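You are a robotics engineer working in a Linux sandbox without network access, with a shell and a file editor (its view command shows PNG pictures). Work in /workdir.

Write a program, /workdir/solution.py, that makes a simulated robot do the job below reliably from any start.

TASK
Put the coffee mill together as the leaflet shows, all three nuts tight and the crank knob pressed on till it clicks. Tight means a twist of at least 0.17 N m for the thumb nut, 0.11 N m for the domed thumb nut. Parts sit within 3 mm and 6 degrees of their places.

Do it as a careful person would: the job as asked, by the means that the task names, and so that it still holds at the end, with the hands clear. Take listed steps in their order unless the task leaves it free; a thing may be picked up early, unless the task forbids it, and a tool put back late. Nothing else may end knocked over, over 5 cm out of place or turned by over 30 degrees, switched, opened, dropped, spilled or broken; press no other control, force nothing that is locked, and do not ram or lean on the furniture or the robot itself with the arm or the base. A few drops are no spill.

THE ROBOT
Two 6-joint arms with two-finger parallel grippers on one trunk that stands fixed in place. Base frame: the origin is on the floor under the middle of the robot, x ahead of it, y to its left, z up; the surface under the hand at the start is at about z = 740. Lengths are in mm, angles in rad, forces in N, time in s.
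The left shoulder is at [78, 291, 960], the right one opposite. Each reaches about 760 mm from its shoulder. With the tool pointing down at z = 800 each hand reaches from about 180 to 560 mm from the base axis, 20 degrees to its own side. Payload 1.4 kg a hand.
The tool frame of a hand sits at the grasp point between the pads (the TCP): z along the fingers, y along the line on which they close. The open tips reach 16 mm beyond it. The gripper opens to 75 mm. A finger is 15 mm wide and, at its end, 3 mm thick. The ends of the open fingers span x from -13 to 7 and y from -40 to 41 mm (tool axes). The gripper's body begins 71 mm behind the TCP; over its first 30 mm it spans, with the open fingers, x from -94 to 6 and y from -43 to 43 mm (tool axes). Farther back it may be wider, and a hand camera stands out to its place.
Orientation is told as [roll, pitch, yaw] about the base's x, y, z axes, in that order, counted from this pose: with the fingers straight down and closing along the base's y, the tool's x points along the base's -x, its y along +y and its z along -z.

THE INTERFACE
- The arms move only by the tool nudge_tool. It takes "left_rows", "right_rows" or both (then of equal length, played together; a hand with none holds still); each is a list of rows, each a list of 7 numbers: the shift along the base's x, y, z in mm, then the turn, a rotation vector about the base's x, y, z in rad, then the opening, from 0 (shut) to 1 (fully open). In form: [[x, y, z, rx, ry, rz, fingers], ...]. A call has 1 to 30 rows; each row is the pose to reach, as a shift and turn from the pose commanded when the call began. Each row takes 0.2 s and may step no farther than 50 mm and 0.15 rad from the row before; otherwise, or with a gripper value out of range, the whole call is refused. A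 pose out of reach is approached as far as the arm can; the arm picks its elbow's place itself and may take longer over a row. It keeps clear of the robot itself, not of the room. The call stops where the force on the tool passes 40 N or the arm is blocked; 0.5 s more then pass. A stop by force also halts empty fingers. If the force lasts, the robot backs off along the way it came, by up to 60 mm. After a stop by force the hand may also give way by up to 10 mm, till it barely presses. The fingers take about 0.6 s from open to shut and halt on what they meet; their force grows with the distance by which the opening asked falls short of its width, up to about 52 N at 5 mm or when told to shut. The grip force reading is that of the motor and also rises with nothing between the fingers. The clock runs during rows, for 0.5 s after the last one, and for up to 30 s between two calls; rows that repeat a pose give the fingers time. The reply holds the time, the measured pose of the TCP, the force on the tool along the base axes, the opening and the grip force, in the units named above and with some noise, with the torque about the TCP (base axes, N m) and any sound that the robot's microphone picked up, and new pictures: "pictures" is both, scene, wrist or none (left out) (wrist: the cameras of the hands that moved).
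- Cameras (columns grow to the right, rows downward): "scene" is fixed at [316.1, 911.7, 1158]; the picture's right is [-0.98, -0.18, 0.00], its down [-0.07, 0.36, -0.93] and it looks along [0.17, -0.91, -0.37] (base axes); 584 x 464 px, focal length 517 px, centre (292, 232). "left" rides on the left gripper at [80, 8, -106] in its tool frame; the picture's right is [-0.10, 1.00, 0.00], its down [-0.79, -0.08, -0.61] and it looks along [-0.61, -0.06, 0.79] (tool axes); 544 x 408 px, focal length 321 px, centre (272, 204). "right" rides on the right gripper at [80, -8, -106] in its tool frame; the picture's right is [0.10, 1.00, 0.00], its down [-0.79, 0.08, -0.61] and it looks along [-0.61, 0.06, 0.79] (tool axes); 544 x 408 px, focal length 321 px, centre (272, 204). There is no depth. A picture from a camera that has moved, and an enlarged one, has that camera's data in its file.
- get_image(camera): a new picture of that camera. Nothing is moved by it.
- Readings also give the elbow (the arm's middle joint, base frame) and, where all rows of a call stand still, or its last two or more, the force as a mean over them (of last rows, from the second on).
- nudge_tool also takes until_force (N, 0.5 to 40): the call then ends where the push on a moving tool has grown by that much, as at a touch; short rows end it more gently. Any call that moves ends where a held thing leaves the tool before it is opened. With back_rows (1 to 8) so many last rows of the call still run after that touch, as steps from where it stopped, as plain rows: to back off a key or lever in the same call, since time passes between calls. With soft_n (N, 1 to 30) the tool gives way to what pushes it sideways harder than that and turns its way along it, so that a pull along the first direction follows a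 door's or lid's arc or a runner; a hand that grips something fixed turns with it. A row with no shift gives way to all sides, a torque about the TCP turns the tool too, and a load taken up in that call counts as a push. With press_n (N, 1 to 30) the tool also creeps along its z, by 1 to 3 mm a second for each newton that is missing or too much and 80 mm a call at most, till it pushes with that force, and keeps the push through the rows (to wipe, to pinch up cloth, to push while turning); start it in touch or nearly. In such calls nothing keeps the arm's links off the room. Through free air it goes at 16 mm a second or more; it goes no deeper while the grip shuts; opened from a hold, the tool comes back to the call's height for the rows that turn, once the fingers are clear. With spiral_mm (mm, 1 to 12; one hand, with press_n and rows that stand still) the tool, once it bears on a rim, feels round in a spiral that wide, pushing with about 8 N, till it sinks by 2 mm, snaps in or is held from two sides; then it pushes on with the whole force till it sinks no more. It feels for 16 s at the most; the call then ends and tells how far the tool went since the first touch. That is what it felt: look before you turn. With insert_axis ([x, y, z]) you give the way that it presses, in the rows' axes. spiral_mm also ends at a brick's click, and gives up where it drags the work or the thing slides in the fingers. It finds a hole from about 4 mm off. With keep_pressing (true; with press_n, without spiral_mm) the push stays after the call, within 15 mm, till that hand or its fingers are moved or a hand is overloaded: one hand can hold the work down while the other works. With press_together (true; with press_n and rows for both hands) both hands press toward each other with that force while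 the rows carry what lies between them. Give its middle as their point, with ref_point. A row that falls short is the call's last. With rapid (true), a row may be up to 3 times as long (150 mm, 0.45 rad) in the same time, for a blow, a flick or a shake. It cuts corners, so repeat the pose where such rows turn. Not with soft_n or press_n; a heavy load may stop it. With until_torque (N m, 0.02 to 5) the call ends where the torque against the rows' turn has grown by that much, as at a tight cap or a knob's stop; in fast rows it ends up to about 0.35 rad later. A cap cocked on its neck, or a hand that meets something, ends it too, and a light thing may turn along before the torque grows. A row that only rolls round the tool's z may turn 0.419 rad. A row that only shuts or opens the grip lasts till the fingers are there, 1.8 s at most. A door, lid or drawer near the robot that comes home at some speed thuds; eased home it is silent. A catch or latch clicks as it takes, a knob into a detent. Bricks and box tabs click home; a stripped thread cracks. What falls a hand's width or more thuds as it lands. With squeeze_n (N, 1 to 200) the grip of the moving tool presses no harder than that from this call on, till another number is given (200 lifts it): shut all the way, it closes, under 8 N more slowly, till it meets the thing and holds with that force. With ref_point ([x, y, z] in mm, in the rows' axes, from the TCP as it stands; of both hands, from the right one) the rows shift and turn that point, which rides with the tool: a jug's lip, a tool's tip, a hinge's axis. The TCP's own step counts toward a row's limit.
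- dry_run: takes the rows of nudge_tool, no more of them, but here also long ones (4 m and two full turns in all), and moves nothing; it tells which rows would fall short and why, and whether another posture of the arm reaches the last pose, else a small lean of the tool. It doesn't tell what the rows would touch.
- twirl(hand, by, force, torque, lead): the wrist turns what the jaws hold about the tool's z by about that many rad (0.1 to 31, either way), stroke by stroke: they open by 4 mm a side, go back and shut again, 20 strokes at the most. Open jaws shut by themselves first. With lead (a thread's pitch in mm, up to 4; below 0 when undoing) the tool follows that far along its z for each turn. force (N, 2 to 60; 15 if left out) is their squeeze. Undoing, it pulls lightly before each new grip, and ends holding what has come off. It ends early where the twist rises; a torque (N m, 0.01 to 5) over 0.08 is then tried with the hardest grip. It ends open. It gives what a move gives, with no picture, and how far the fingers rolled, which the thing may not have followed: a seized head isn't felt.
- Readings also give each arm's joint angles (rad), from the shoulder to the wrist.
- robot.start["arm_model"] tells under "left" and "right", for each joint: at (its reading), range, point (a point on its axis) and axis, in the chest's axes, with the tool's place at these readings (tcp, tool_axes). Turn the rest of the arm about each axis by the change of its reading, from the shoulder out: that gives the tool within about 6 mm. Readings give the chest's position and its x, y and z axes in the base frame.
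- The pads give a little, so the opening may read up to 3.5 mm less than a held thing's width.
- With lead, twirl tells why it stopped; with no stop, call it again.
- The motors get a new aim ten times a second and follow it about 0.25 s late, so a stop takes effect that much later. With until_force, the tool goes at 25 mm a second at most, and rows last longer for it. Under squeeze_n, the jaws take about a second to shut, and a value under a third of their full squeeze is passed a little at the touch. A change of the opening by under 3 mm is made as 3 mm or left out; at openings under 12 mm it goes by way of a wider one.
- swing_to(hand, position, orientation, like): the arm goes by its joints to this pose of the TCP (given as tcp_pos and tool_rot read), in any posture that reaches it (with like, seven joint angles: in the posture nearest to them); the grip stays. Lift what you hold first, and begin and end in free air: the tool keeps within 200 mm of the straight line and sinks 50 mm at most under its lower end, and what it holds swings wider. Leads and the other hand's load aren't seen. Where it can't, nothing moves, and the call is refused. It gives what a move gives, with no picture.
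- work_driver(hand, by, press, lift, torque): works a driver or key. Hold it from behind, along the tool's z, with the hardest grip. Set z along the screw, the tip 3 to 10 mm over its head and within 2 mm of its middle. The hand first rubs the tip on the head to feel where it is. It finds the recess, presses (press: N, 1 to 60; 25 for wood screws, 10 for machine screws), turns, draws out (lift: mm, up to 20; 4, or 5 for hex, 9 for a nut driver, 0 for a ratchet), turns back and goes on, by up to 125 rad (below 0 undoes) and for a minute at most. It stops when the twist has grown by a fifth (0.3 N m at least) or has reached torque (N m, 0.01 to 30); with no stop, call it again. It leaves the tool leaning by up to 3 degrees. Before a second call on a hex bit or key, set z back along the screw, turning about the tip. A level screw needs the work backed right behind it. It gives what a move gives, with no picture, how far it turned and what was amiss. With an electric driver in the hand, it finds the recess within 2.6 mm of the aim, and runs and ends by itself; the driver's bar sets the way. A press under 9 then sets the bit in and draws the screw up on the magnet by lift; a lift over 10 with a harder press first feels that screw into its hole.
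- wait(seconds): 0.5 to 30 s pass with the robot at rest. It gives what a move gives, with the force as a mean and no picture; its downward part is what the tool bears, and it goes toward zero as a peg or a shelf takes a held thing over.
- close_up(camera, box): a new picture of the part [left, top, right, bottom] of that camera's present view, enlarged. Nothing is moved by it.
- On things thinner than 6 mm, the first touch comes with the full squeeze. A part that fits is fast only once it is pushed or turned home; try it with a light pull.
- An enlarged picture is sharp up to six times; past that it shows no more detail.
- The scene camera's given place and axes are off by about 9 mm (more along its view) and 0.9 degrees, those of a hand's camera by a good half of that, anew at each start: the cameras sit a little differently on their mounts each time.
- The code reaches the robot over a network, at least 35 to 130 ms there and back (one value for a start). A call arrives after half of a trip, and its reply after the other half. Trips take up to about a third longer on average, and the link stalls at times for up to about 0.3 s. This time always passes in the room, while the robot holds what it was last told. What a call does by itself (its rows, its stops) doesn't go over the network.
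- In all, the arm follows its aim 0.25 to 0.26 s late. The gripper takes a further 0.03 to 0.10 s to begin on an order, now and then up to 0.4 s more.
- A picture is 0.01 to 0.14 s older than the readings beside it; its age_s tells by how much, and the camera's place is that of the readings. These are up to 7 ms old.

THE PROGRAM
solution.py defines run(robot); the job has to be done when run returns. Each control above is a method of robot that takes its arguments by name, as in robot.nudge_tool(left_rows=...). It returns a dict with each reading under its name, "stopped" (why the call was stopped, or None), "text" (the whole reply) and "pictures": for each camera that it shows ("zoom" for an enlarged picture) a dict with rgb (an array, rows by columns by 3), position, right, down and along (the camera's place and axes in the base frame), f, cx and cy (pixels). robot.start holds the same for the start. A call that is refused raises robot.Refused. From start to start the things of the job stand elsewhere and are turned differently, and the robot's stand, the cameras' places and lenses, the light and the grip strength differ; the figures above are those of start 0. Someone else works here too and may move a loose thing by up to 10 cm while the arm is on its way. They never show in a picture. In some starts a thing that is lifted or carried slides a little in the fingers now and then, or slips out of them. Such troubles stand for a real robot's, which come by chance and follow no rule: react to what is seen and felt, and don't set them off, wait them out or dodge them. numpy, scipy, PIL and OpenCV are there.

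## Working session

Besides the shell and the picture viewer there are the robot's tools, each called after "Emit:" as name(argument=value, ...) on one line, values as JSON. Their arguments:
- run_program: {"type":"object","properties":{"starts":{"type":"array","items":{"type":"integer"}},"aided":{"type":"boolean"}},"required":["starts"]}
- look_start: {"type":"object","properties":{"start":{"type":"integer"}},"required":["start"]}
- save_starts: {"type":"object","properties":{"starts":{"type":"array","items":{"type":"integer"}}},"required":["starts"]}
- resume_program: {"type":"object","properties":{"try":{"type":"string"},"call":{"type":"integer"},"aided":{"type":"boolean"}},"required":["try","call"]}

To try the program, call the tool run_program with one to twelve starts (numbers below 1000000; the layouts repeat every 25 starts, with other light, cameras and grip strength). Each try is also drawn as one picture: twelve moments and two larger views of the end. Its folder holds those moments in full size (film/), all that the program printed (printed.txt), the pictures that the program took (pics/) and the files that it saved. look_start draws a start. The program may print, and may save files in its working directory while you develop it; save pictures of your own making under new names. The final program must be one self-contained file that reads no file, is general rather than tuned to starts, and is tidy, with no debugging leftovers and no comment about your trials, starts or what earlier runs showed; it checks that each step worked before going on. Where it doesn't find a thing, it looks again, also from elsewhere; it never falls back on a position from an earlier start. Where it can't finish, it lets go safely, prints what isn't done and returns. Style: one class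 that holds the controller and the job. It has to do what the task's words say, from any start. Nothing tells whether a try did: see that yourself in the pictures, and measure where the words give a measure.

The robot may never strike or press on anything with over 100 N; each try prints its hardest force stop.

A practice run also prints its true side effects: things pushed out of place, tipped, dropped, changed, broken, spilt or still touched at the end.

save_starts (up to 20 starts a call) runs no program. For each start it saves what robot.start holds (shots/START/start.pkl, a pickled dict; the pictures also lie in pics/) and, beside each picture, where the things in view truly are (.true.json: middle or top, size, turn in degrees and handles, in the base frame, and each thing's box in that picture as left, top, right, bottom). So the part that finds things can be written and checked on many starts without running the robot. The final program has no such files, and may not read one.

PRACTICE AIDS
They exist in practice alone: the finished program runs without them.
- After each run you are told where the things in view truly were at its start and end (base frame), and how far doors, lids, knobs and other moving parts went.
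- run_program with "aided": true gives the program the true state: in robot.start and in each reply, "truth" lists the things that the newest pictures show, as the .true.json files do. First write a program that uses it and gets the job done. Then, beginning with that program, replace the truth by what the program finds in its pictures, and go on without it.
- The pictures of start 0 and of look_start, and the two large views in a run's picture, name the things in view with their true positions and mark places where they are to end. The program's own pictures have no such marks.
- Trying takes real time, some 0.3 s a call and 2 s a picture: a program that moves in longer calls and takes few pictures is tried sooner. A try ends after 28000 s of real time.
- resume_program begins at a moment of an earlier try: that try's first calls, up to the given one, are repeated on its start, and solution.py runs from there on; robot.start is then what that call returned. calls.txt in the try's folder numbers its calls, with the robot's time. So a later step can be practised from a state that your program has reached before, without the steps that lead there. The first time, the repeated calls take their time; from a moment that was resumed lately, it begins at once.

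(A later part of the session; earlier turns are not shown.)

```bash
cd /workdir; cat src/d_core.py src/e_plan.py src/dev.py; cat tools/b.sh
```

```text
# ---------------------------------------------------------------- the controller and the job

class Setback(Exception):
    """A step did not work out."""


class MillBuilder:
    def __init__(self, robot):
        self.robot = robot
        self.arms = [self.make_arm(side, sign) for side, sign in (('left', 1), ('right', -1))]
        self.things = {}
        self.shots = []
        self.heard = ''
        self.take_readings(robot.start)
        for arm in self.arms:
            arm.aim = arm.readings.copy()
            arm.asked = arm.opening

    def make_arm(self, side, sign):
        along = np.array([-0.6092, -0.06 * sign, 0.7908])
        right = np.array([-0.098 * sign, 0.9952, 0])
        axes = Rotation.from_matrix(np.c_[right, np.cross(along, right), along]).as_matrix()
        foot = np.add(self.robot.start['arm_model'][side]['point'][0], self.robot.start['chest position'])
        return Record(side=side, sign=sign, foot=shift(foot[0], foot[1], self.robot.start['chest position'][2]),
                      mount=placed((80, 8 * sign, -106), axes), calibration=CALIBRATION_MEAN.copy(),
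                      push=np.zeros(6), doubt=np.full(6, 0.002 ** 2), fingers=None, held=None, grasp=None)

    # ------------------------------------------------------------ talking to the robot

    def call(self, control, **arguments):
        reply = getattr(self.robot, control)(**arguments)
        self.take_readings(reply)
        return reply

    def take_readings(self, reply):
        self.heard += reply.get('text', '')
        for arm in self.arms:
            if f'{arm.side}_tcp_pos' in reply:
                rotation = Rotation.from_euler('xyz', reply[f'{arm.side}_tool_rot']).as_matrix()
                tool = placed(reply[f'{arm.side}_tcp_pos'], rotation) @ pointing()
                arm.readings = joint_angles(arm.foot, tool)[0]
                arm.opening = reply[f'{arm.side}_opening']

    def angles(self, arm):
        return link_angles(arm, arm.readings, arm.push)

    def hand(self, arm, angles=None):
        """The hand's true pose, as far as the calibration knows it."""
        return joint_frames(true_foot(arm), self.angles(arm) if angles is None else angles)[-1]

    def other(self, arm):
        return self.arms[arm is self.arms[0]]

    # ------------------------------------------------------------ moving

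    def drive(self, arm, path, opening=None, touching=False, rest=1, **options):
        """Lead the links through a list of joint angles, allowing for friction and backlash.

        opening is one width (mm) for the whole way or one for each step.
        """
        openings = np.broadcast_to(arm.asked if opening is None else opening, len(path))
        last, aim, aims = self.angles(arm), arm.aim, []
        origin, push, way = arm.readings.copy(), arm.push.copy(), np.zeros(6)
        expected, pace = arm.readings, 0.0
        for target, width in zip(path, openings):
            moving = np.abs(target - last) > 2e-4
            back = moving & (np.sign(target - last) == -way)
            origin[back], push[back] = expected[back], way[back]
            way = np.where(moving, np.sign(target - last), way)
            pace = max(0.6 * pace, np.abs(target - last).max())
            last = np.where(moving, target, last)
            expected = np.where(moving, target - arm.calibration[5:11] + way * PLAY, expected)
            goal = np.where(moving, expected + joint_leads(target, way), aim)
            step = twist_between(joint_frames(arm.foot, aim)[-1], joint_frames(arm.foot, goal)[-1])
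            count = 1 + int(max(length(step[:3]) / 46, length(step[3:]) / 0.14) / (3 if options.get('rapid') else 1))
            aims += [(aim + (goal - aim) * (i + 1) / count, width) for i in range(count)]
            aim = goal
        aims += aims[-1:] * rest
        for first in range(0, len(aims), 30):
            reply = self.send(arm, aims[first:first + 30], **options)
            if reply['stopped'] or 'out of reach' in reply['text']:
                break
        moved = arm.readings - origin
        arm.push = np.clip(push + moved / np.maximum(PLAY, 1e-4), -1, 1)
        arm.doubt = arm.doubt + 0.0005 ** 2 + (0.004 * min(1, np.abs(moved[1:5]).max())) ** 2
        if reply['stopped'] or 'out of reach' in reply['text']:
            self.lose_aim(arm)
            if not reply['stopped']:
                raise Setback(f'the {arm.side} arm fell short')
        elif not touching:
            gain = (np.abs(moved) > 0.006) * arm.doubt / (arm.doubt + (0.003 + 0.1 * pace) ** 2)
            arm.aim, arm.doubt = arm.aim + gain * (arm.readings - expected), arm.doubt * (1 - gain)
        return reply

    def lose_aim(self, arm):
        """The robot has chosen its own aim, somewhere near the readings."""
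        arm.aim, arm.doubt = arm.readings.copy(), np.full(6, 0.015 ** 2)

    def send(self, arm, aims, **options):
        start = joint_frames(arm.foot, arm.aim)[-1]
        rows = [twist_between(start, joint_frames(arm.foot, aim)[-1]).tolist() + [float(np.clip(width / 75, 0, 1))]
                for aim, width in aims]
        reply = self.call('nudge_tool', **{f'{arm.side}_rows': rows}, **options)
        arm.aim, arm.asked = aims[-1]
        return reply

    def line(self, arm, start, end, pace=25.0):
        """Joint angles along the straight way between two poses of the hand, or None if out of reach."""
        twist = twist_between(start, end)
        count = 1 + int(max(length(twist[:3]) / pace, length(twist[3:]) / 0.1))
        solved = [joint_angles(true_foot(arm), displaced(start, twist * (i + 1) / count)) for i in range(count)]
        return [angles for angles, _ in solved] if min(room for _, room in solved) > -0.01 else None

    def go(self, arm, goal, pace=25.0, **options):
        path = self.line(arm, self.hand(arm), goal, pace)
        if path is None:
            raise Setback(f'the {arm.side} hand cannot reach its goal')
        return self.drive(arm, path, **options)

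    def grip(self, arm, opening, **options):
        return self.send(arm, [(arm.aim, opening)], **options)

    # ------------------------------------------------------------ looking

    def look(self, arm, points=None, picture=None):
        """A new view from the hand's camera, enlarged to the given points if there are any."""
        if picture is None and points is None:
            picture = self.call('get_image', camera=arm.side)['pictures'][arm.side]
        elif picture is None:
            wide = self.robot.start['pictures'][arm.side]
            lens = Record(camera=self.hand(arm) @ camera_mount(arm), f=wide['f'], centre=(wide['cx'], wide['cy']))
            size = np.array(np.shape(wide['rgb'])[1::-1])
            pixels = np.clip(project(lens, points), 0, size)
            half = size / 2 * np.clip((np.ptp(pixels, axis=0) / size).max(), 0.2, 1)
            middle = np.clip((pixels.min(0) + pixels.max(0)) / 2, half, size - half)
            window = [int(v) for v in (*(middle - half), *(middle + half))]
            picture = self.call('close_up', camera=arm.side, box=window)['pictures']['zoom']
        axes = Rotation.from_matrix(np.array([picture[k] for k in ('right', 'down', 'along')]).T).as_matrix()
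        arm.readings = joint_angles(arm.foot, placed(picture['position'], axes) @ inverse(arm.mount))[0]
        hand = self.hand(arm)
        view = make_view(picture, hand @ camera_mount(arm), hand, arm.opening)
        view.shot = Record(arm=arm, readings=arm.readings.copy(), push=arm.push.copy(), slop=np.zeros(6), sightings=[])
        return view

    def note(self, view, thing, fit):
        """Keep a sighting of a thing that stands still, for the calibration."""
        axes = both_axes(view.camera[:3, :3])
        information = loosened(axes.T @ fit.information @ axes, [0.25, 0.25, 0.8, 0.003, 0.003, 0.002])
        view.shot.sightings.append((thing.anchor, inverse(view.camera) @ fit.pose, information))
        if not any(shot is view.shot for shot in self.shots):
            self.shots.append(view.shot)

    def calibrate(self):
        """Adjust the arms' calibrations and the things' places until all sightings agree."""
        anchors = list({id(s[0]): s[0] for shot in self.shots for s in shot.sightings}.values())
        columns, size = {}, 0
        for group, count in ((self.arms, 17), (anchors, 3), (self.shots, 6)):
            for item in group:
                columns[id(item)], size = np.arange(size, size + count), size + count
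        for tolerance in (1e4, 300, 30, 12, 12):
            normal, pull = np.eye(size) * 1e-6, np.zeros(size)

            def hold(index, stiffness, miss):
                normal[np.ix_(index, index)] += stiffness
                pull[index] -= stiffness @ miss

            for arm in self.arms:
                hold(columns[id(arm)], np.diag(CALIBRATION_SPREAD ** -2), arm.calibration - CALIBRATION_MEAN)
                if arm.fingers:
                    hold(columns[id(arm)][11:], arm.fingers.information, arm.calibration[11:] - arm.fingers.twist)
            for shot in self.shots:
                arm = shot.arm
                hold(columns[id(shot)], np.eye(6) / 0.0017 ** 2, shot.slop)
                frames = joint_frames(true_foot(arm), link_angles(arm, shot.readings, shot.push) + shot.slop)
                camera = frames[-1] @ camera_mount(arm)
                axes = both_axes(camera[:3, :3])
                for anchor, relative, information in shot.sightings:
                    seen = camera @ relative
                    if anchor.round:
                        anchor.pose = standing(*anchor.pose[:3, 3], yaw_of(seen))
                    miss = twist_between(anchor.pose, seen)
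                    joints = joint_effects(frames, seen[:3, 3])
                    effects = np.c_[rigid_effects(frames[0][:3, 3], np.eye(3), seen[:3, 3])[:, :5], joints,
                                    rigid_effects(camera[:3, 3], frames[-1][:3, :3], seen[:3, 3]),
                                    -np.eye(6)[:, [0, 1, 5]], joints]
                    weight = axes @ information @ axes.T
                    weight /= 1 + miss @ weight @ miss / tolerance
                    index = np.r_[columns[id(arm)], columns[id(anchor)], columns[id(shot)]]
                    normal[np.ix_(index, index)] += effects.T @ weight @ effects
                    pull[index] -= effects.T @ weight @ miss
            step = np.linalg.solve(normal, pull)
            for arm in self.arms:
                arm.calibration = arm.calibration + step[columns[id(arm)]]
            for shot in self.shots:
                shot.slop = shot.slop + step[columns[id(shot)]]
            for anchor in anchors:
                x, y, yaw = step[columns[id(anchor)]]
                anchor.pose = displaced(anchor.pose, np.array([x, y, 0, 0, 0, 0 if anchor.round else yaw]))

    # ------------------------------------------------------------ keeping clear

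    def cloud(self, *left_out):
        """Points on everything that stands about, but for the given things and those in a hand."""
        left_out = [*left_out] + [arm.held for arm in self.arms]
        return np.concatenate([carry(thing.pose, thing.shape.skin) for thing in self.things.values()
                               if not any(thing is other for other in left_out)])

    def clearance(self, arm, pose, opening, cloud):
        """How far the hand stays from the cloud, the table and the robot's own body; -1 out of reach."""
        if joint_angles(true_foot(arm), pose)[1] < 0.04:
            return -1.0
        hulls = hand_hulls(round(opening))
        corners = carry(pose, np.concatenate([hull.corners for hull in hulls[:-1]]))
        if min(body_distance(corners) - 18, body_distance(carry(pose, arm.mount[None, :3, 3])) - 26) < 0:
            return -1.0
        above_table = min(carry(pose, hull.corners[hull.corners[:, 2] < -30])[:, 2].min(initial=1e4) for hull in hulls)
        near = cloud[(np.abs(cloud - carry(pose, (-20, 0, -90))) < 190).all(1)]
        return min(hull_distance(hulls, carry(inverse(pose), near)), above_table - TABLE)

    def load_clearance(self, arm, pose, tree):
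        """How far the held thing stays from the points of the tree and from the table."""
        if arm.held is None:
            return 60.0
        skin = carry(pose @ arm.grasp, arm.held.shape.skin[::3])
        return min(tree.query(skin, distance_upper_bound=60)[0].min(), skin[:, 2].min() - TABLE,
                   body_distance(skin), 60)

    def allowed(self, arm, path):
        """Whether the robot itself sees nothing against these joint angles, one after the other."""
        start = joint_frames(arm.foot, arm.aim)[-1]
        rows = [twist_between(start, joint_frames(arm.foot, angles - arm.calibration[5:11])[-1]).tolist() + [0.5]
                for angles in path]
        return 'short' not in self.call('dry_run', **{f'{arm.side}_rows': rows})['text']

    def routes(self, arm, start, goal):
        """Ways between two sets of joint angles, the lowest first: up, across with the shoulder raised, down."""
        def lifted(angles, height):
            pose = self.hand(arm, angles)
            for rise in np.arange(height, 0, -10):
                path = self.line(arm, pose, raised(pose, rise), 15)
                if path:
                    return [angles] + path
            return [angles]

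        def between(a, b):
            return list(np.linspace(a, b, 2 + int(np.abs(b - a).max() / 0.04)))[1:]

        options = []
        for up, down in itertools.product((0, 40, 80, 130, 190), repeat=2):
            first, last = lifted(start, up), lifted(goal, down)[::-1]
            for swing in (0, 0.12, 0.25, 0.4) if up and down else (0,):
                a, b = first[-1] - swing * np.eye(6)[1], last[0] - swing * np.eye(6)[1]
                options.append((up + down + 900 * swing, first + between(first[-1], a) + between(a, b)
                                + between(b, last[0]) + last[1:]))
        return [path for _, path in sorted(options, key=lambda option: option[0])]

    def travel(self, arm, goal, opening=None, **options):
        """Move the hand, with what it holds, to the goal by a way that keeps clear of everything."""
        opening = arm.asked if opening is None else opening
        width = arm.opening if arm.held else max(opening, arm.opening)
        partner = self.other(arm)
        hulls = hand_hulls(round(partner.opening))
        cloud = np.concatenate([self.cloud()] + [carry(self.hand(partner), hull.corners) for hull in hulls])
        tree = cKDTree(cloud)
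        start, (end, _) = self.angles(arm), joint_angles(true_foot(arm), goal)
        known = {}

        def free(angles):
            key = angles.round(3).tobytes()
            if key not in known:
                pose = self.hand(arm, angles)
                known[key] = pose[:3, 3], min(self.clearance(arm, pose, width, cloud),
                                              self.load_clearance(arm, pose, tree))
            return known[key]

        def safe(angles, margin):
            position, room = free(angles)
            return room >= min(margin, *[gap - 2 + 0.15 * length(position - place)
                                         for place, gap in (free(start), free(end))])

        routes = self.routes(arm, start, end)
        for margin in (22, 12):
            for path in routes:
                if all(safe(angles, margin) for angles in path[::4] + path):
                    return self.drive(arm, self.thinned(arm, path), opening, **options)
        raise Setback(f'no clear way for the {arm.side} hand')

    def thinned(self, arm, path):
        """As few of the path's steps as keep the hand's pace moderate."""
        kept, last = [], self.hand(arm, path[0])
        for angles in path[1:-1]:
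            pose = self.hand(arm, angles)
            step = twist_between(last, pose)
            if length(step[:3]) > 22 or length(step[3:]) > 0.075:
                kept.append(angles)
                last = pose
        last = kept[-1] if kept else path[0]
        return kept + [last + (path[-1] - last) * share for share in (0.55, 0.85, 1)]

    def park(self, arm):
        place = shift(240, 430 * arm.sign, 985) @ pointing(0.5 * arm.sign, 0.1)
        if length(self.hand(arm)[:3, 3] - place[:3, 3]) > 30:
            self.travel(arm, place)



# ================= dev harness =================
import pickle, time, os, re
np.set_printoptions(precision=2,suppress=True,linewidth=190)
TN={'coffee mill case':'case','mill drawer':'drawer','grinding ring':'ring','spindle':'spindle','hopper':'hopper','hopper lid':'lid','bush':'bush','setting wheel':'wheel','crank':'crank','washer':'washer','thumb nut':'nut','domed thumb nut':'dome','crank knob':'knob'}
ROUND={'ring','lid','bush','wheel','washer','nut','dome','knob'}
def tpose(t):
    T=standing(*t['centre'][:2],t['foot_top_z'][0],t['yaw']*DEG)
    return T@shift(41.6,0,0)@turn(2,math.pi)@shift(83.2,0,0)@turn(2,math.pi) if t['name']=='crank' and 0 else T@shift(-41.6,0,0) if t['name']=='crank' else T
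def ps(T): return f"({T[0,3]:.1f},{T[1,3]:.1f},{T[2,3]:.1f} yaw {yaw_of(T)/DEG:.1f} tilt {T[0,2]/DEG:.1f},{T[1,2]/DEG:.1f})"
def drawn(view,items,scale=1):
    im=cv2.resize(view.rgb[...,::-1],None,fx=scale,fy=scale,interpolation=cv2.INTER_CUBIC).copy()
    for k,(sh,T) in enumerate(items):
        for p in outline(view,alone(sh),T,items[:k]+items[k+1:],6/scale).pixels*scale: cv2.circle(im,(int(p[0]*16-8),int(p[1]*16-8)),10,(0,255,0),-1,cv2.LINE_AA,4)
    return im
class Dev(MillBuilder):
    n=0; truth=None; k=0; verbose=False
    def call(s,control,**a):
        r=super().call(control,**a); s.n+=1; s.last={k:v for k,v in r.items() if k!='pictures'}
        if r.get('truth'): s.truth=r['truth']
        extra=[l for l in r['text'].split('\n') if not re.match(r'(left|right)_|time_s|chest|(left|right) joints allow|truth',l) and l.strip()] if control not in('close_up','get_image','dry_run') else []
        if r.get('stopped') or extra: print(f'   [{s.n}] {control}',r.get('stopped'),extra)
        return r
    def save(s,tag):
        d={k:v for k,v in vars(s).items() if k!='robot'}; d['start']=getattr(s,'start0',None) or s.robot.start
        pickle.dump(d,open(f'ck_{tag}.pkl','wb')); print(f'CHECKPOINT {tag} at call {s.n}')
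    @classmethod
    def load(c,robot,fn):
        s=c.__new__(c); d=pickle.load(open(fn,'rb')); s.start0=d.pop('start'); vars(s).update(d)
        class R:
            start=s.start0
            def __getattr__(self,k): return getattr(robot,k)
        s.robot=R(); return s
    def pic(s,view,items,tag=''):
        s.k+=1; cv2.imwrite(f'v{s.n:03d}_{s.k:02d}_{tag}.jpg',drawn(view,items))
    def show(s,arm,tag=''):
        h=arm.side; l=s.last
        print(f"[{s.n}] {tag} {ps(s.hand(arm)@turn(1,math.pi))} op {arm.opening} F {l.get(h+'_contact_force')} T {l.get(h+'_wrist_torque')} lag {np.round((arm.aim-arm.readings)*1e3)}")
    def tr(s,name):
        return [(t['centre'],t['yaw'],t['tilt'],t['foot_top_z']) for t in s.truth if TN.get(t['name'])==name]
    def scene(s,p,r=110):
        c=s.robot.start['pictures']['scene']; Y=np.array([c['right'],c['down'],c['along']])@(np.array(p)-c['position']); u,v=Y[:2]/Y[2]*c['f']+[c['cx'],c['cy']]; w=r*c['f']/Y[2]
        s.call('close_up',camera='scene',box=[int(max(0,u-w*1.26)),int(max(0,v-w)),int(min(584,u+w*1.26)),int(min(464,v+w))])
#!/bin/bash
# b.sh extra.py : dev build
cd /workdir; cat src/[a-z]_*.py src/dev.py "$@" > solution.py
```

```bash
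cd /workdir; cat exp/ph.py exp/slide.py exp/p16.py; cat exp/p15.py exp/p14.py exp/p12.py; cat tools/off.py tools/tab.py
```

```text
def pinch(x,y,tip,yaw,pitch=0.0):
    back=np.interp(pitch/DEG,[0,10,30,45],[7,7,2.5,0])
    return standing(x,y,tip,yaw)@shift(-back)@pointing(0,pitch)@shift(-8,0,-15.5)
def rimpinch(az,flip,pitch):
    return turn(2,az)@shift(0,36.6,31)@pinch(0,0,0,flip,pitch)@shift(0,0,0)
GR=dict(ring=(44,14),spindle=(10,64),nut=(22,13),lid=(22,11.5),bush=(18,2.5),wheel=(36,2),crank=(22,2.5),washer=(20,-5),dome=(24,3),knob=(31,14),hopper=(3,0))
class Ph(Dev):
    def others(s,t): return [(o.shape,o.pose) for o in s.things.values() if o is not t and length(o.pose[:3,3]-t.pose[:3,3])<260]
    def locate(s,arm,t,radius=10,spread=(6,6,1.5,.01,.01,.05),margin=12,pts=None):
        sh=t.shape
        if pts is None: pts=carry(t.pose,list(itertools.product(*zip(sh.low-margin,sh.high+margin))))
        v=s.look(arm,pts)
        if arm.held: arm.held.pose=s.part(arm)
        oth=s.others(t)
        T=seek(v,alone(sh),t.pose,radius,oth); f=refine(v,alone(sh),T,spread,oth,prior=t.pose)
        print(f'[{s.n}] locate',t.name,ps(f.pose),'moved',f.pose[:3,3]-t.pose[:3,3],round(f.support,2),f.count); s.pic(v,[(sh,f.pose)],t.name); t.pose=f.pose; return v
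    def case(s,arm):
        c=s.things['case']; T0=c.pose; s.locate(arm,c,spread=(6,6,3,.02,.02,.03)); M=c.pose@inverse(T0)
        for t in s.things.values():
            if getattr(t,'fitted',0): t.pose=M@t.pose
    def inhand(s,arm,v=None,tilt=.04):
        t=arm.held; sh=t.shape; hand=s.hand(arm); T=hand@arm.grasp
        v=v or s.look(arm,carry(T,list(itertools.product(*zip(sh.low-5,sh.high+5))))); hand=v.tool
        T=seek(v,alone(sh),hand@arm.grasp,5); f=refine(v,alone(sh),T,[4,4,2,tilt,tilt,.06 if not t.anchor.round else 1e-3],prior=hand@arm.grasp)
        g=inverse(hand)@f.pose; print(f'[{s.n}] inhand',t.name,twist_between(arm.grasp,g)*[1,1,1,57,57,57],'origin',g[:3,3],round(f.support,2),f.count); s.pic(v,[(sh,f.pose)],'held'); arm.grasp=g; t.pose=f.pose
    def pick(s,arm,t,G,width,squeeze=200,lift=40,extra=16,**k):
        op=min(75,width+extra); rnd=t.anchor.round; y0=yaw_of(t.pose)
        s.travel(arm,raised(t.pose@G,45),opening=op); s.locate(arm,t,**k)
        t.pose=standing(*t.pose[:3,3],y0) if rnd else upright(t.pose)
        s.go(arm,raised(t.pose@G,20),pace=8); s.go(arm,t.pose@G,pace=4); print('   at grasp',twist_between(t.pose@G,s.hand(arm))*[1,1,1,57,57,57])
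        s.grip(arm,0,squeeze_n=squeeze); s.show(arm,'gripped')
        arm.held=t; arm.grasp=inverse(s.hand(arm))@t.pose
        if t.name in('hopper','drawer'): arm.doubt=arm.doubt+.015**2
        if lift: s.go(arm,raised(s.hand(arm),lift),pace=8); s.inhand(arm,tilt=.08)
    def hold_at(s,arm,P): return P@inverse(arm.grasp)
    def part(s,arm): return s.hand(arm)@arm.grasp
    def rel(s,arm): return ps(inverse(s.things['case'].pose)@s.part(arm))
    def release(s,arm,op,up=30):
        if arm.held.name in('hopper','drawer'): arm.doubt=arm.doubt+.015**2
        arm.held.pose=s.part(arm); arm.held.fitted=True; s.grip(arm,op); arm.held=None
        if up: s.go(arm,raised(s.hand(arm),up),pace=8,pictures='wrist')
    def score(s,arm,H,width,cl,hs):
        room=min(joint_angles(true_foot(arm),raised(H,h))[1] for h in hs)
        if room<.05: return -99
        c=min(s.clearance(arm,raised(H,h),width,cl) for h in hs)
        return (min(c,8) if c>0 else -50)+20*min(room,.3)-abs(joint_angles(true_foot(arm),H)[0][5])
    def plan(s,t,seat,entry,turns=None,arms=None,pitches=(13,0,25,35),top=None):
        kind=t.name.strip('2'); width,tip=GR[kind]; cl=s.cloud(t); out=[]; P=s.things['case'].pose@seat; top=top or entry+12
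        for arm in arms or s.arms:
            for p in pitches:
                if kind=='hopper': Gs=[rimpinch(a*DEG,f,p*DEG) for a in range(0,360,15) for f in(0,math.pi)]
                else: Gs=[pinch(0,0,tip,y*DEG,p*DEG) for y in (range(0,360,15) if kind not in('washer','crank') else (0,180) if kind=='crank' else (90,270))]
                A=[s.score(arm,t.pose@G,min(75,width+16),cl,(0,45)) for G in Gs]
                if turns is None:
                    G=Gs[int(np.argmax(A))]; B=[(s.score(arm,P@turn(2,y*DEG)@G,width+8,cl,(0,top)),y) for y in range(0,360,15)]
                    out.append((min(max(A),max(B)[0])-abs(p-13)*.1,arm.side,p,max(B)[1],G))
                else:
                    out+=[(min(a,s.score(arm,P@turn(2,y*DEG)@G,width+8,cl,(0,top)))-abs(p-13)*.1,arm.side,p,y,G) for a,G in zip(A,Gs) if a>-20 for y in turns]
        b=max(out,key=lambda o:o[0]); print('plan',t.name,b[:4]); return s.arms[b[1]=='right'],b[4],seat@turn(2,b[3]*DEG)
    def wiggle(s,arm,goal,radii,yaw=0,n=6,**k):
        path=[]; P=goal@arm.grasp
        for i in range(n*len(radii)):
            r=radii[i//n]; a=i*2*math.pi/n*1.07
            path.append(joint_angles(true_foot(arm),shift(r*math.cos(a),r*math.sin(a))@P@turn(2,yaw*math.sin(a*.62))@inverse(arm.grasp))[0])
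        return s.drive(arm,path+[joint_angles(true_foot(arm),goal)[0]],touching=True,**k)
    def insert(s,arm,seat,entry,over=1.5,hover=10,probe=5,top=None):
        case=s.things['case']; t=arm.held
        at=lambda h,d=(0,0): s.hold_at(arm,shift(*d)@case.pose@raised(seat,h))
        H=lambda: (inverse(case.pose@seat)@s.part(arm))[2,3]
        top=top or entry+hover; s.travel(arm,at(top+3))
        if top>entry+hover: s.case(arm); s.inhand(arm); s.go(arm,at(entry+hover),pace=8)
        for k in range(4):
            s.case(arm); s.inhand(arm)
            s.go(arm,at(entry+2.5),pace=3); print('   over',s.rel(arm))
            s.go(arm,at(max(-over,entry-probe)),pace=2,touching=True); s.show(arm,'down'); print('   down',s.rel(arm))
            if H()<entry-3 or entry<4: break
            for r in (1.2,2.2):
                s.wiggle(arm,at(max(-over,entry-probe)),[r],yaw=0.015*(t.name=='hopper')); s.show(arm,'wiggled'); print('   wig',s.rel(arm))
                if H()<entry-3: break
            if H()<entry-3: break
            s.go(arm,at(entry+hover),pace=5)
        else: raise Setback('not in')
        if entry-probe>-over: s.go(arm,at(-over),pace=4,touching=True,pictures='wrist'); s.show(arm,'down')
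        for r in (1.2,2.2,2.2):
            if H()<1.5: break
            s.wiggle(arm,at(min(-over,H()-5)),[r]); s.show(arm,'wiggled'); print('   wig',s.rel(arm))
        s.call('get_image',camera=arm.side)
        print('   seated',s.rel(arm),s.tr(t.name.strip('2')),s.tr('case'))
    def fit(s,name,seat,entry,turns=None,lift=40,top=None,**k):
        t=s.things[name]; arm,G,seat=s.plan(t,seat,entry,turns,top=top,**k); w=GR[name.strip('2')][0]
        if getattr(s,'used',arm) is not arm: s.park(s.used)
        s.used=arm
        s.pick(arm,t,G,w,lift=lift); s.insert(arm,seat,entry,top=top); return arm
    def begin(s,robot,arms):
        for t in robot.start['truth']:
            n=TN.get(t['name'])
            if n:
                key=n if n not in s.things else n+'2'
                if n in s.things and length(s.things[n].pose[:2,3]-t['centre'][:2])<5: continue
                s.things[key]=Record(name=key,shape=SHAPES[n],pose=tpose(t),anchor=Record(pose=tpose(t),round=n in ROUND))
        case=s.things['case']; c=case.pose[:3,3]
        def sight(arm,view,first):
            corr=np.eye(4)
            for t in sorted(s.things.values(),key=lambda t:t.name!='case'):
                T=corr@t.anchor.pose; oth=[(o.shape,corr@o.anchor.pose) for o in s.things.values() if o is not t]
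                if t is case:
                    T=seek(view,alone(t.shape),T,45 if first else 20,oth); f=refine(view,alone(t.shape),T,[20,20,20,.08,.08,.08],oth,(9,6,4,2,1.5)); corr=f.pose@inverse(t.anchor.pose)
                else:
                    T=seek(view,alone(t.shape),T,6,oth); f=refine(view,alone(t.shape),T,[5,5,3,.02,.02,.05],oth,(2,1.5))
                if f.support>.6 and f.count>25 and t.name!='spindle': s.note(view,t,f)
            s.calibrate()
        for arm in s.arms:
            view=s.look(arm,picture=robot.start['pictures'][arm.side]); arm.fingers=fit_mount([view],arm.mount); arm.calibration[11:]=arm.fingers.twist
        for arm in arms:
            o=s.other(arm); s.go(o,shift(230,o.sign*430,980)@pointing(.5*o.sign,5*DEG))
            for i,(yaw,pitch,dz,back) in enumerate([(0,5,0,110),(-50,5,-20,100),(-85,8,-10,60),(45,10,-30,80),(-20,25,-20,130)]):
                yaw*=arm.sign*DEG; p=c[:2]-back*np.array([math.cos(yaw),math.sin(yaw)])
                try: r=s.go(arm,shift(*p,985+dz)@pointing(yaw,pitch*DEG),pace=35,pictures='wrist',rest=2)
                except Setback as e: print(e); continue
                sight(arm,s.look(arm,picture=r['pictures'][arm.side]),i<2)
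        M=case.anchor.pose@inverse(case.pose)
        for t in s.things.values(): t.pose=t.anchor.pose if t.name!='spindle' else M@t.pose
def G(x,y,z,yaw,pitch=0,roll=0): return shift(x,y,z)@pointing(yaw*DEG,pitch*DEG,roll*DEG)
def tilted(P,w,th,h,p):
    ax=np.array([w[1],-w[0],0.])
    return displaced(P,np.r_[w[0]*p,w[1]*p,h,ax*th])
def enter(s,a,P,w,th=10*DEG,back=3,deep=6):
    """P: pose with the hole's mouth at the peg's top"""
    H=lambda h,p,t=th: s.hold_at(a,tilted(P,w,t,h,p))
    J=lambda *k: joint_angles(true_foot(a),H(*k))[0]
    def where():
        d=s.part(a)[:3,3]-P[:3,3]; return np.array([d[2],d[:2]@w,d[:2]@(-w[1],w[0])])
    s.go(a,H(10,-back-2),pace=6); s.go(a,H(3,-back),pace=3); print('  over',where())
    h=3
    for goal in (-2,-4,-6):
        s.drive(a,[J(k,-back) for k in np.linspace(h,goal,3)[1:]],touching=True); h=goal; print('  down',h,where())
        if where()[0]>h+1.2: break
    top=where()[0]; p=-back
    for far in (5,10,15):
        s.drive(a,[J(h,k) for k in np.linspace(p,far,6)[1:]],touching=True); p=far; print('  slid',p,where())
        if where()[1]>.5 or where()[0]<top-1.5: break
    q=where()[1]
    s.drive(a,[J(h-2*u,p+(q+3-p)*u,th*(1-u)) for u in np.linspace(0,1,8)[1:]],touching=True); print('  straight',where())
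    s.drive(a,[J(h-2-2*u,q+3-4*u,0) for u in np.linspace(0,1,4)[1:]],touching=True); print('  end',where())
    return where()[0]<min(top,1)-2.5
SEAT=dict(spindle=60,lid=124,bush=146,wheel=156,crank=164,washer=174,dome=177)
def spindle_top(s,a):
    T=s.things; t=T['spindle']; P=standing(*t.pose[:3,3],yaw_of(t.pose))
    names=[n for n in SEAT if getattr(T[n],'fitted',0) and T[n] is not a.held]
    body=[(T[n].shape,standing(0,0,SEAT[n]-60,yaw_of(T[n].pose)-yaw_of(P) if n=='crank' else 0)) for n in names]
    pts=carry(P,list(itertools.product((-36,36),(-36,36),(70,135)))); v=s.look(a,pts)
    oth=[(T[n].shape,T[n].pose) for n in ('hopper','case')]+([(a.held.shape,s.part(a))] if a.held else [])
    f=refine(v,body,seek(v,body,P,5,oth),(4,4,2,.008,.008,.05),oth,prior=P)
    print(f'[{s.n}] stack',ps(f.pose),'moved',f.pose[:3,3]-P[:3,3],round(f.support,2),f.count); s.pic(v,[(sh,f.pose@l) for sh,l in body],'stack')
    top=carry(f.pose,(0,0,130)); t.pose=standing(*top-(0,0,130),yaw_of(f.pose))
    return top
def stack(s,name,z,turns=None,arms=None,pitches=(13,0,25,35),slide=False):
    T=s.things; case=T['case']; t=T[name]; w=GR[name][0]
    a,Gp,seat=s.plan(t,shift(z=z),0,turns,arms=arms,pitches=pitches,top=200-z); s.pick(a,t,Gp,w)
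    yaw=yaw_of(case.pose@seat)
    if name=='crank': yaw+=wrapped(yaw_of(T['spindle'].pose)-yaw,math.pi/2)
    top=carry(T['spindle'].pose,(0,0,130)); s.travel(a,s.hold_at(a,standing(*top+(0,0,22),yaw)))
    for k in range(5):
        s.inhand(a); top=spindle_top(s,a); P=standing(*top,yaw)
        if slide:
            u=s.hand(a)[:2,1]
            if enter(s,a,P,u/length(u)): break
        else:
            s.go(a,s.hold_at(a,raised(P,4)),pace=4); s.go(a,s.hold_at(a,raised(P,-7)),pace=3,touching=True); print('  pin',s.rel(a))
            if s.part(a)[2,3]<top[2]-4: break
        s.go(a,s.hold_at(a,raised(P,20)),pace=5)
    def at(h): return s.hold_at(a,standing(*top[:2],top[2]-190+h,yaw))
    H=lambda: s.part(a)[2,3]-top[2]+190
    for k in range(8):
        goal=max(z-2,H()-9); s.go(a,at(goal),pace=3,touching=True); print('  to',goal,s.rel(a),H())
        if H()>goal+2.5 and H()>z+2:
            for r in (2,3.5):
                s.wiggle(a,at(goal+3),[r,r],yaw=.1*(name=='crank')); print('  wig',s.rel(a),H())
                if H()<goal+5: break
        if H()<z+2: break
    s.call('get_image',camera=a.side); print('SEATED',s.tr(name),s.tr('spindle'),s.tr('case'))
    s.top=top; return a
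def strokes(s,a,n,z0,depth,names,sq=15):
    t=a.held; H=s.hand(a); c=s.part(a)[:3,3]; z=H[2,3]; cl=s.cloud(t); off=a.grasp[0,3]
    def pose(y,z): return standing(c[0],c[1],z,y)@shift(off)@pointing()
    y=yaw_of(H@turn(1,math.pi)); hi=lo=y
    ok=lambda y: s.clearance(a,pose(y,z),36,cl)>2 and abs(joint_angles(true_foot(a),pose(y,z))[0][5])<1.95
    while ok(hi+.05): hi+=.05
    while ok(lo-.05): lo-=.05
    print('range',lo/DEG,hi/DEG)
    def arc(y0,y1,z0,z1,st=.25):
        n=2+int(abs(y1-y0)/st); return [joint_angles(true_foot(a),pose(y0+(y1-y0)*u,z0+(z1-z0)*u))[0] for u in np.linspace(0,1,n)[1:]]
    tot=0
    for k in range(n):
        s.grip(a,0,squeeze_n=sq); zz=z-min(tot/6.28,depth)
        s.drive(a,arc(y,lo,zz-1,zz-1.3),touching=True,rest=2,rapid=True,pictures='wrist'); tot+=y-lo; s.show(a,f'stroke {k} {tot/6.28:.1f}'); print('   ',*[s.tr(n) for n in names])
        s.grip(a,36); s.drive(a,arc(lo,hi,zz,zz),opening=36,rapid=True); y=hi
def run(robot):
    s=Ph.load(robot,'/workdir/runs/032_start15/ck_dome.pkl'); L,R=s.arms; T=s.things; case=T['case']; a=L
    s.call('get_image',camera='left'); print(s.tr('wheel'),s.tr('crank'),s.tr('washer'),s.tr('dome'))
    cr=T['crank']; cr.pose=standing(*T['spindle'].pose[:2,3],905,yaw_of(cr.pose))@turn(1,8*DEG)
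    def cage(p,y): return upright(cr.pose)@shift(CRANK_ARM,0,0)@turn(2,math.pi+y)@pointing(0,p)@shift(-1,0,-3)
    cl=s.cloud(cr)
    for p in (45,60,75,85):
        for y in (-30,0,30): print(p,y,round(joint_angles(true_foot(R),cage(p*DEG,y*DEG))[1],2),round(s.clearance(R,cage(p*DEG,y*DEG),40,cl),1),end=' | ')
    Hc=cage(70*DEG,0); s.travel(R,Hc@shift(z=-50),opening=50)
    v=s.look(R); body=[(T[n].shape,inverse(case.pose)@T[n].pose) for n in ('case','hopper','lid','wheel','crank')]
    f=refine(v,body,seek(v,body,case.pose,40),[15,15,15,.05,.05,.05],(),(8,5,3,2,1)); print(ps(f.pose),f.support); s.pic(v,[(sh,f.pose@l) for sh,l in body],'right')
    M=f.pose@inverse(case.pose); Hc=M@Hc
    print(s.call('dry_run',right_rows=[[0,20,0,0,0,0,.5],[0,50,-20,0,0,0,.5]])['text'])
    s.go(R,Hc@shift(z=-30),pace=8); s.go(R,Hc,pace=5); s.grip(R,24,pictures='both'); s.save('caged')
    strokes(s,a,14,0,7,('dome','spindle','crank')); s.save('turned')
    s.scene(case.pose[:3,3]+(0,0,150),70)
def run(robot):
    s=Ph.load(robot,'/workdir/runs/031_start15/ck_crank.pkl'); L,R=s.arms; T=s.things; case=T['case']
    s.call('get_image',camera='left'); print(s.tr('hopper'),s.tr('lid'),s.tr('bush'),s.tr('wheel'),s.tr('crank'))
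    for name,z,k in (('washer',179,dict(slide=True)),('dome',183,dict(slide=True,pitches=(0,)))):
        a=stack(s,name,z,arms=[L],**k)
        if name!='dome': s.release(a,GR[name][0]+10,0); s.go(a,raised(s.hand(a),205-z),pace=8,pictures='wrist'); print('RELEASED',s.tr(name),s.tr('spindle'))
        s.save(name)
    strokes(s,a,8,0,7,('dome','spindle','crank')); s.save('turned')
    s.scene(case.pose[:3,3]+(0,0,150),70)
def run(robot):
    s=Ph.load(robot,'/workdir/runs/030_start15/ck_bush.pkl'); L,R=s.arms; T=s.things; case=T['case']
    s.call('get_image',camera='left'); print(s.tr('hopper'),s.tr('lid'),s.tr('bush')); T['spindle'].pose=standing(*case.pose[:2,3],801,-8*DEG)
    for name,z,k in (('wheel',156,{}),('crank',164,dict(turns=(0,),slide=True)),('washer',176,dict(slide=True)),('dome',182,dict(slide=True,pitches=(0,)))):
        a=stack(s,name,z,arms=[L],**k)
        if name!='dome': s.release(a,GR[name][0]+10,0); s.go(a,raised(s.hand(a),205-z),pace=8,pictures='wrist'); print('RELEASED',s.tr(name),s.tr('spindle'))
        s.save(name)
    s.scene(case.pose[:3,3]+(0,0,150),70)
def run(robot):
    s=Ph.load(robot,'/workdir/runs/028_start15/ck_nuton.pkl'); L,R=s.arms; T=s.things; case=T['case']; a=L; seat=s.seat; t=a.held
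    s.call('get_image',camera='left'); print(s.tr('nut'))
    H=s.hand(a); c=s.part(a)[:3,3]; z=H[2,3]+1
    def pose(y,z): return standing(c[0],c[1],z,y)@shift(1.7)@pointing()
    y=yaw_of(H@turn(1,math.pi)); lo,hi=9*DEG,115*DEG
    def arc(y0,y1,z0,z1,st=.25):
        n=2+int(abs(y1-y0)/st); return [joint_angles(true_foot(a),pose(y0+(y1-y0)*u,z0+(z1-z0)*u))[0] for u in np.linspace(0,1,n)[1:]]
    tot=0; hits=0
    for k in range(30):
        s.grip(a,0,squeeze_n=10); zz=z-min(tot/6.28,6.5)
        s.drive(a,arc(y,lo,zz-1,zz-1.3),touching=True,rest=2,rapid=True,pictures='wrist' if k%4==0 or k>18 else 'none'); tot+=y-lo; s.show(a,f'stroke {k} {tot/6.28:.1f}'); print('   sq',s.last['left_grasp_force'],s.tr('nut')[-1:],s.tr('case'),s.last['time_s'])
        hits+=s.last['left_wrist_torque'][2]>.16
        s.grip(a,32); s.drive(a,arc(lo,hi,zz,zz),opening=32,rapid=True); y=hi
        if hits>=2: break
    s.save('rundown')
    for sq in (8,12,16,22,30,200):
        s.grip(a,0,squeeze_n=sq); print('SQUEEZE',sq)
        for k in range(5):
            s.drive(a,arc(y,y-.05,zz,zz,.02),touching=True,rest=3,pictures='wrist' if k==4 else 'none'); y-=.05; s.show(a)
        print(s.tr('nut')[-1:],s.tr('case'),s.last['left_grasp_force']); s.grip(a,32)
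"""offline helpers"""
import json,glob,pickle,sys
exec(open('/workdir/src/a_geom.py').read()+open('/workdir/src/b_arm.py').read()+open('/workdir/src/c_vis.py').read())
np.set_printoptions(precision=2,suppress=True,linewidth=190)
def ps(T): return f"({T[0,3]:.1f},{T[1,3]:.1f},{T[2,3]:.1f} yaw {yaw_of(T)/DEG:.1f} tilt {T[0,2]/DEG:.1f},{T[1,2]/DEG:.1f})"
def mount(sign):
    along = np.array([-0.6092, -0.06 * sign, 0.7908]); right = np.array([-0.098 * sign, 0.9952, 0])
    return placed((80,8*sign,-106),Rotation.from_matrix(np.c_[right, np.cross(along, right), along]).as_matrix())
def load(f,sign=1,opening=75):
    j=json.load(open(f[:-4]+'.json')); j['rgb']=cv2.imread(f)[...,::-1]
    cam=placed(j['position'],Rotation.from_matrix(np.array([j[k] for k in('right','down','along')]).T).as_matrix())
    return make_view(j,cam,cam@inverse(mount(sign)) if sign else shift(z=5000),opening)
def drawn(view,items,scale=1):
    im=cv2.resize(view.rgb[...,::-1],None,fx=scale,fy=scale,interpolation=cv2.INTER_CUBIC).copy()
    for k,(sh,T) in enumerate(items):
        for p in outline(view,alone(sh),T,items[:k]+items[k+1:],8/scale).pixels*scale: cv2.circle(im,(int(p[0]*16-8),int(p[1]*16-8)),10,(0,255,0),-1,cv2.LINE_AA,4)
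    return im
from mont import mont
import json,pickle,glob
short={'coffee mill case':'case','mill drawer':'drw','grinding ring':'ring','spindle':'spin','hopper':'hop','hopper lid':'lid','bush':'bush','setting wheel':'whl','crank':'crk','washer':'wsh','thumb nut':'nut','domed thumb nut':'dome','crank knob':'knob'}
def truth(s):
    T={}
    for c in ('scene','left','right'):
        for t in json.load(open(f'/workdir/shots/{s}/pics/000_{c}.true.json'))['things']:
            T[(t['name'],tuple(t['centre']))]=t
    return list(T.values())
if __name__=='__main__':
  for s in range(25):
    d=pickle.load(open(f'shots/{s}/start.pkl','rb'))
    T=truth(s)
    am=d['arm_model']
    print(s,'L',d['left_tcp_pos'],'R',d['right_tcp_pos'],'chest',d['chest position'],'sh',am['left']['point'][0],am['right']['point'][0],'cam',d['pictures']['scene']['position'],'z0',T[0]['foot_top_z'][0])
    print('    ',' '.join(f"{short[t['name']]}({t['centre'][0]:.0f},{t['centre'][1]:.0f},{t['yaw']:.0f})" for t in sorted(T,key=lambda t:t['name']) if t['name'] in short))
```

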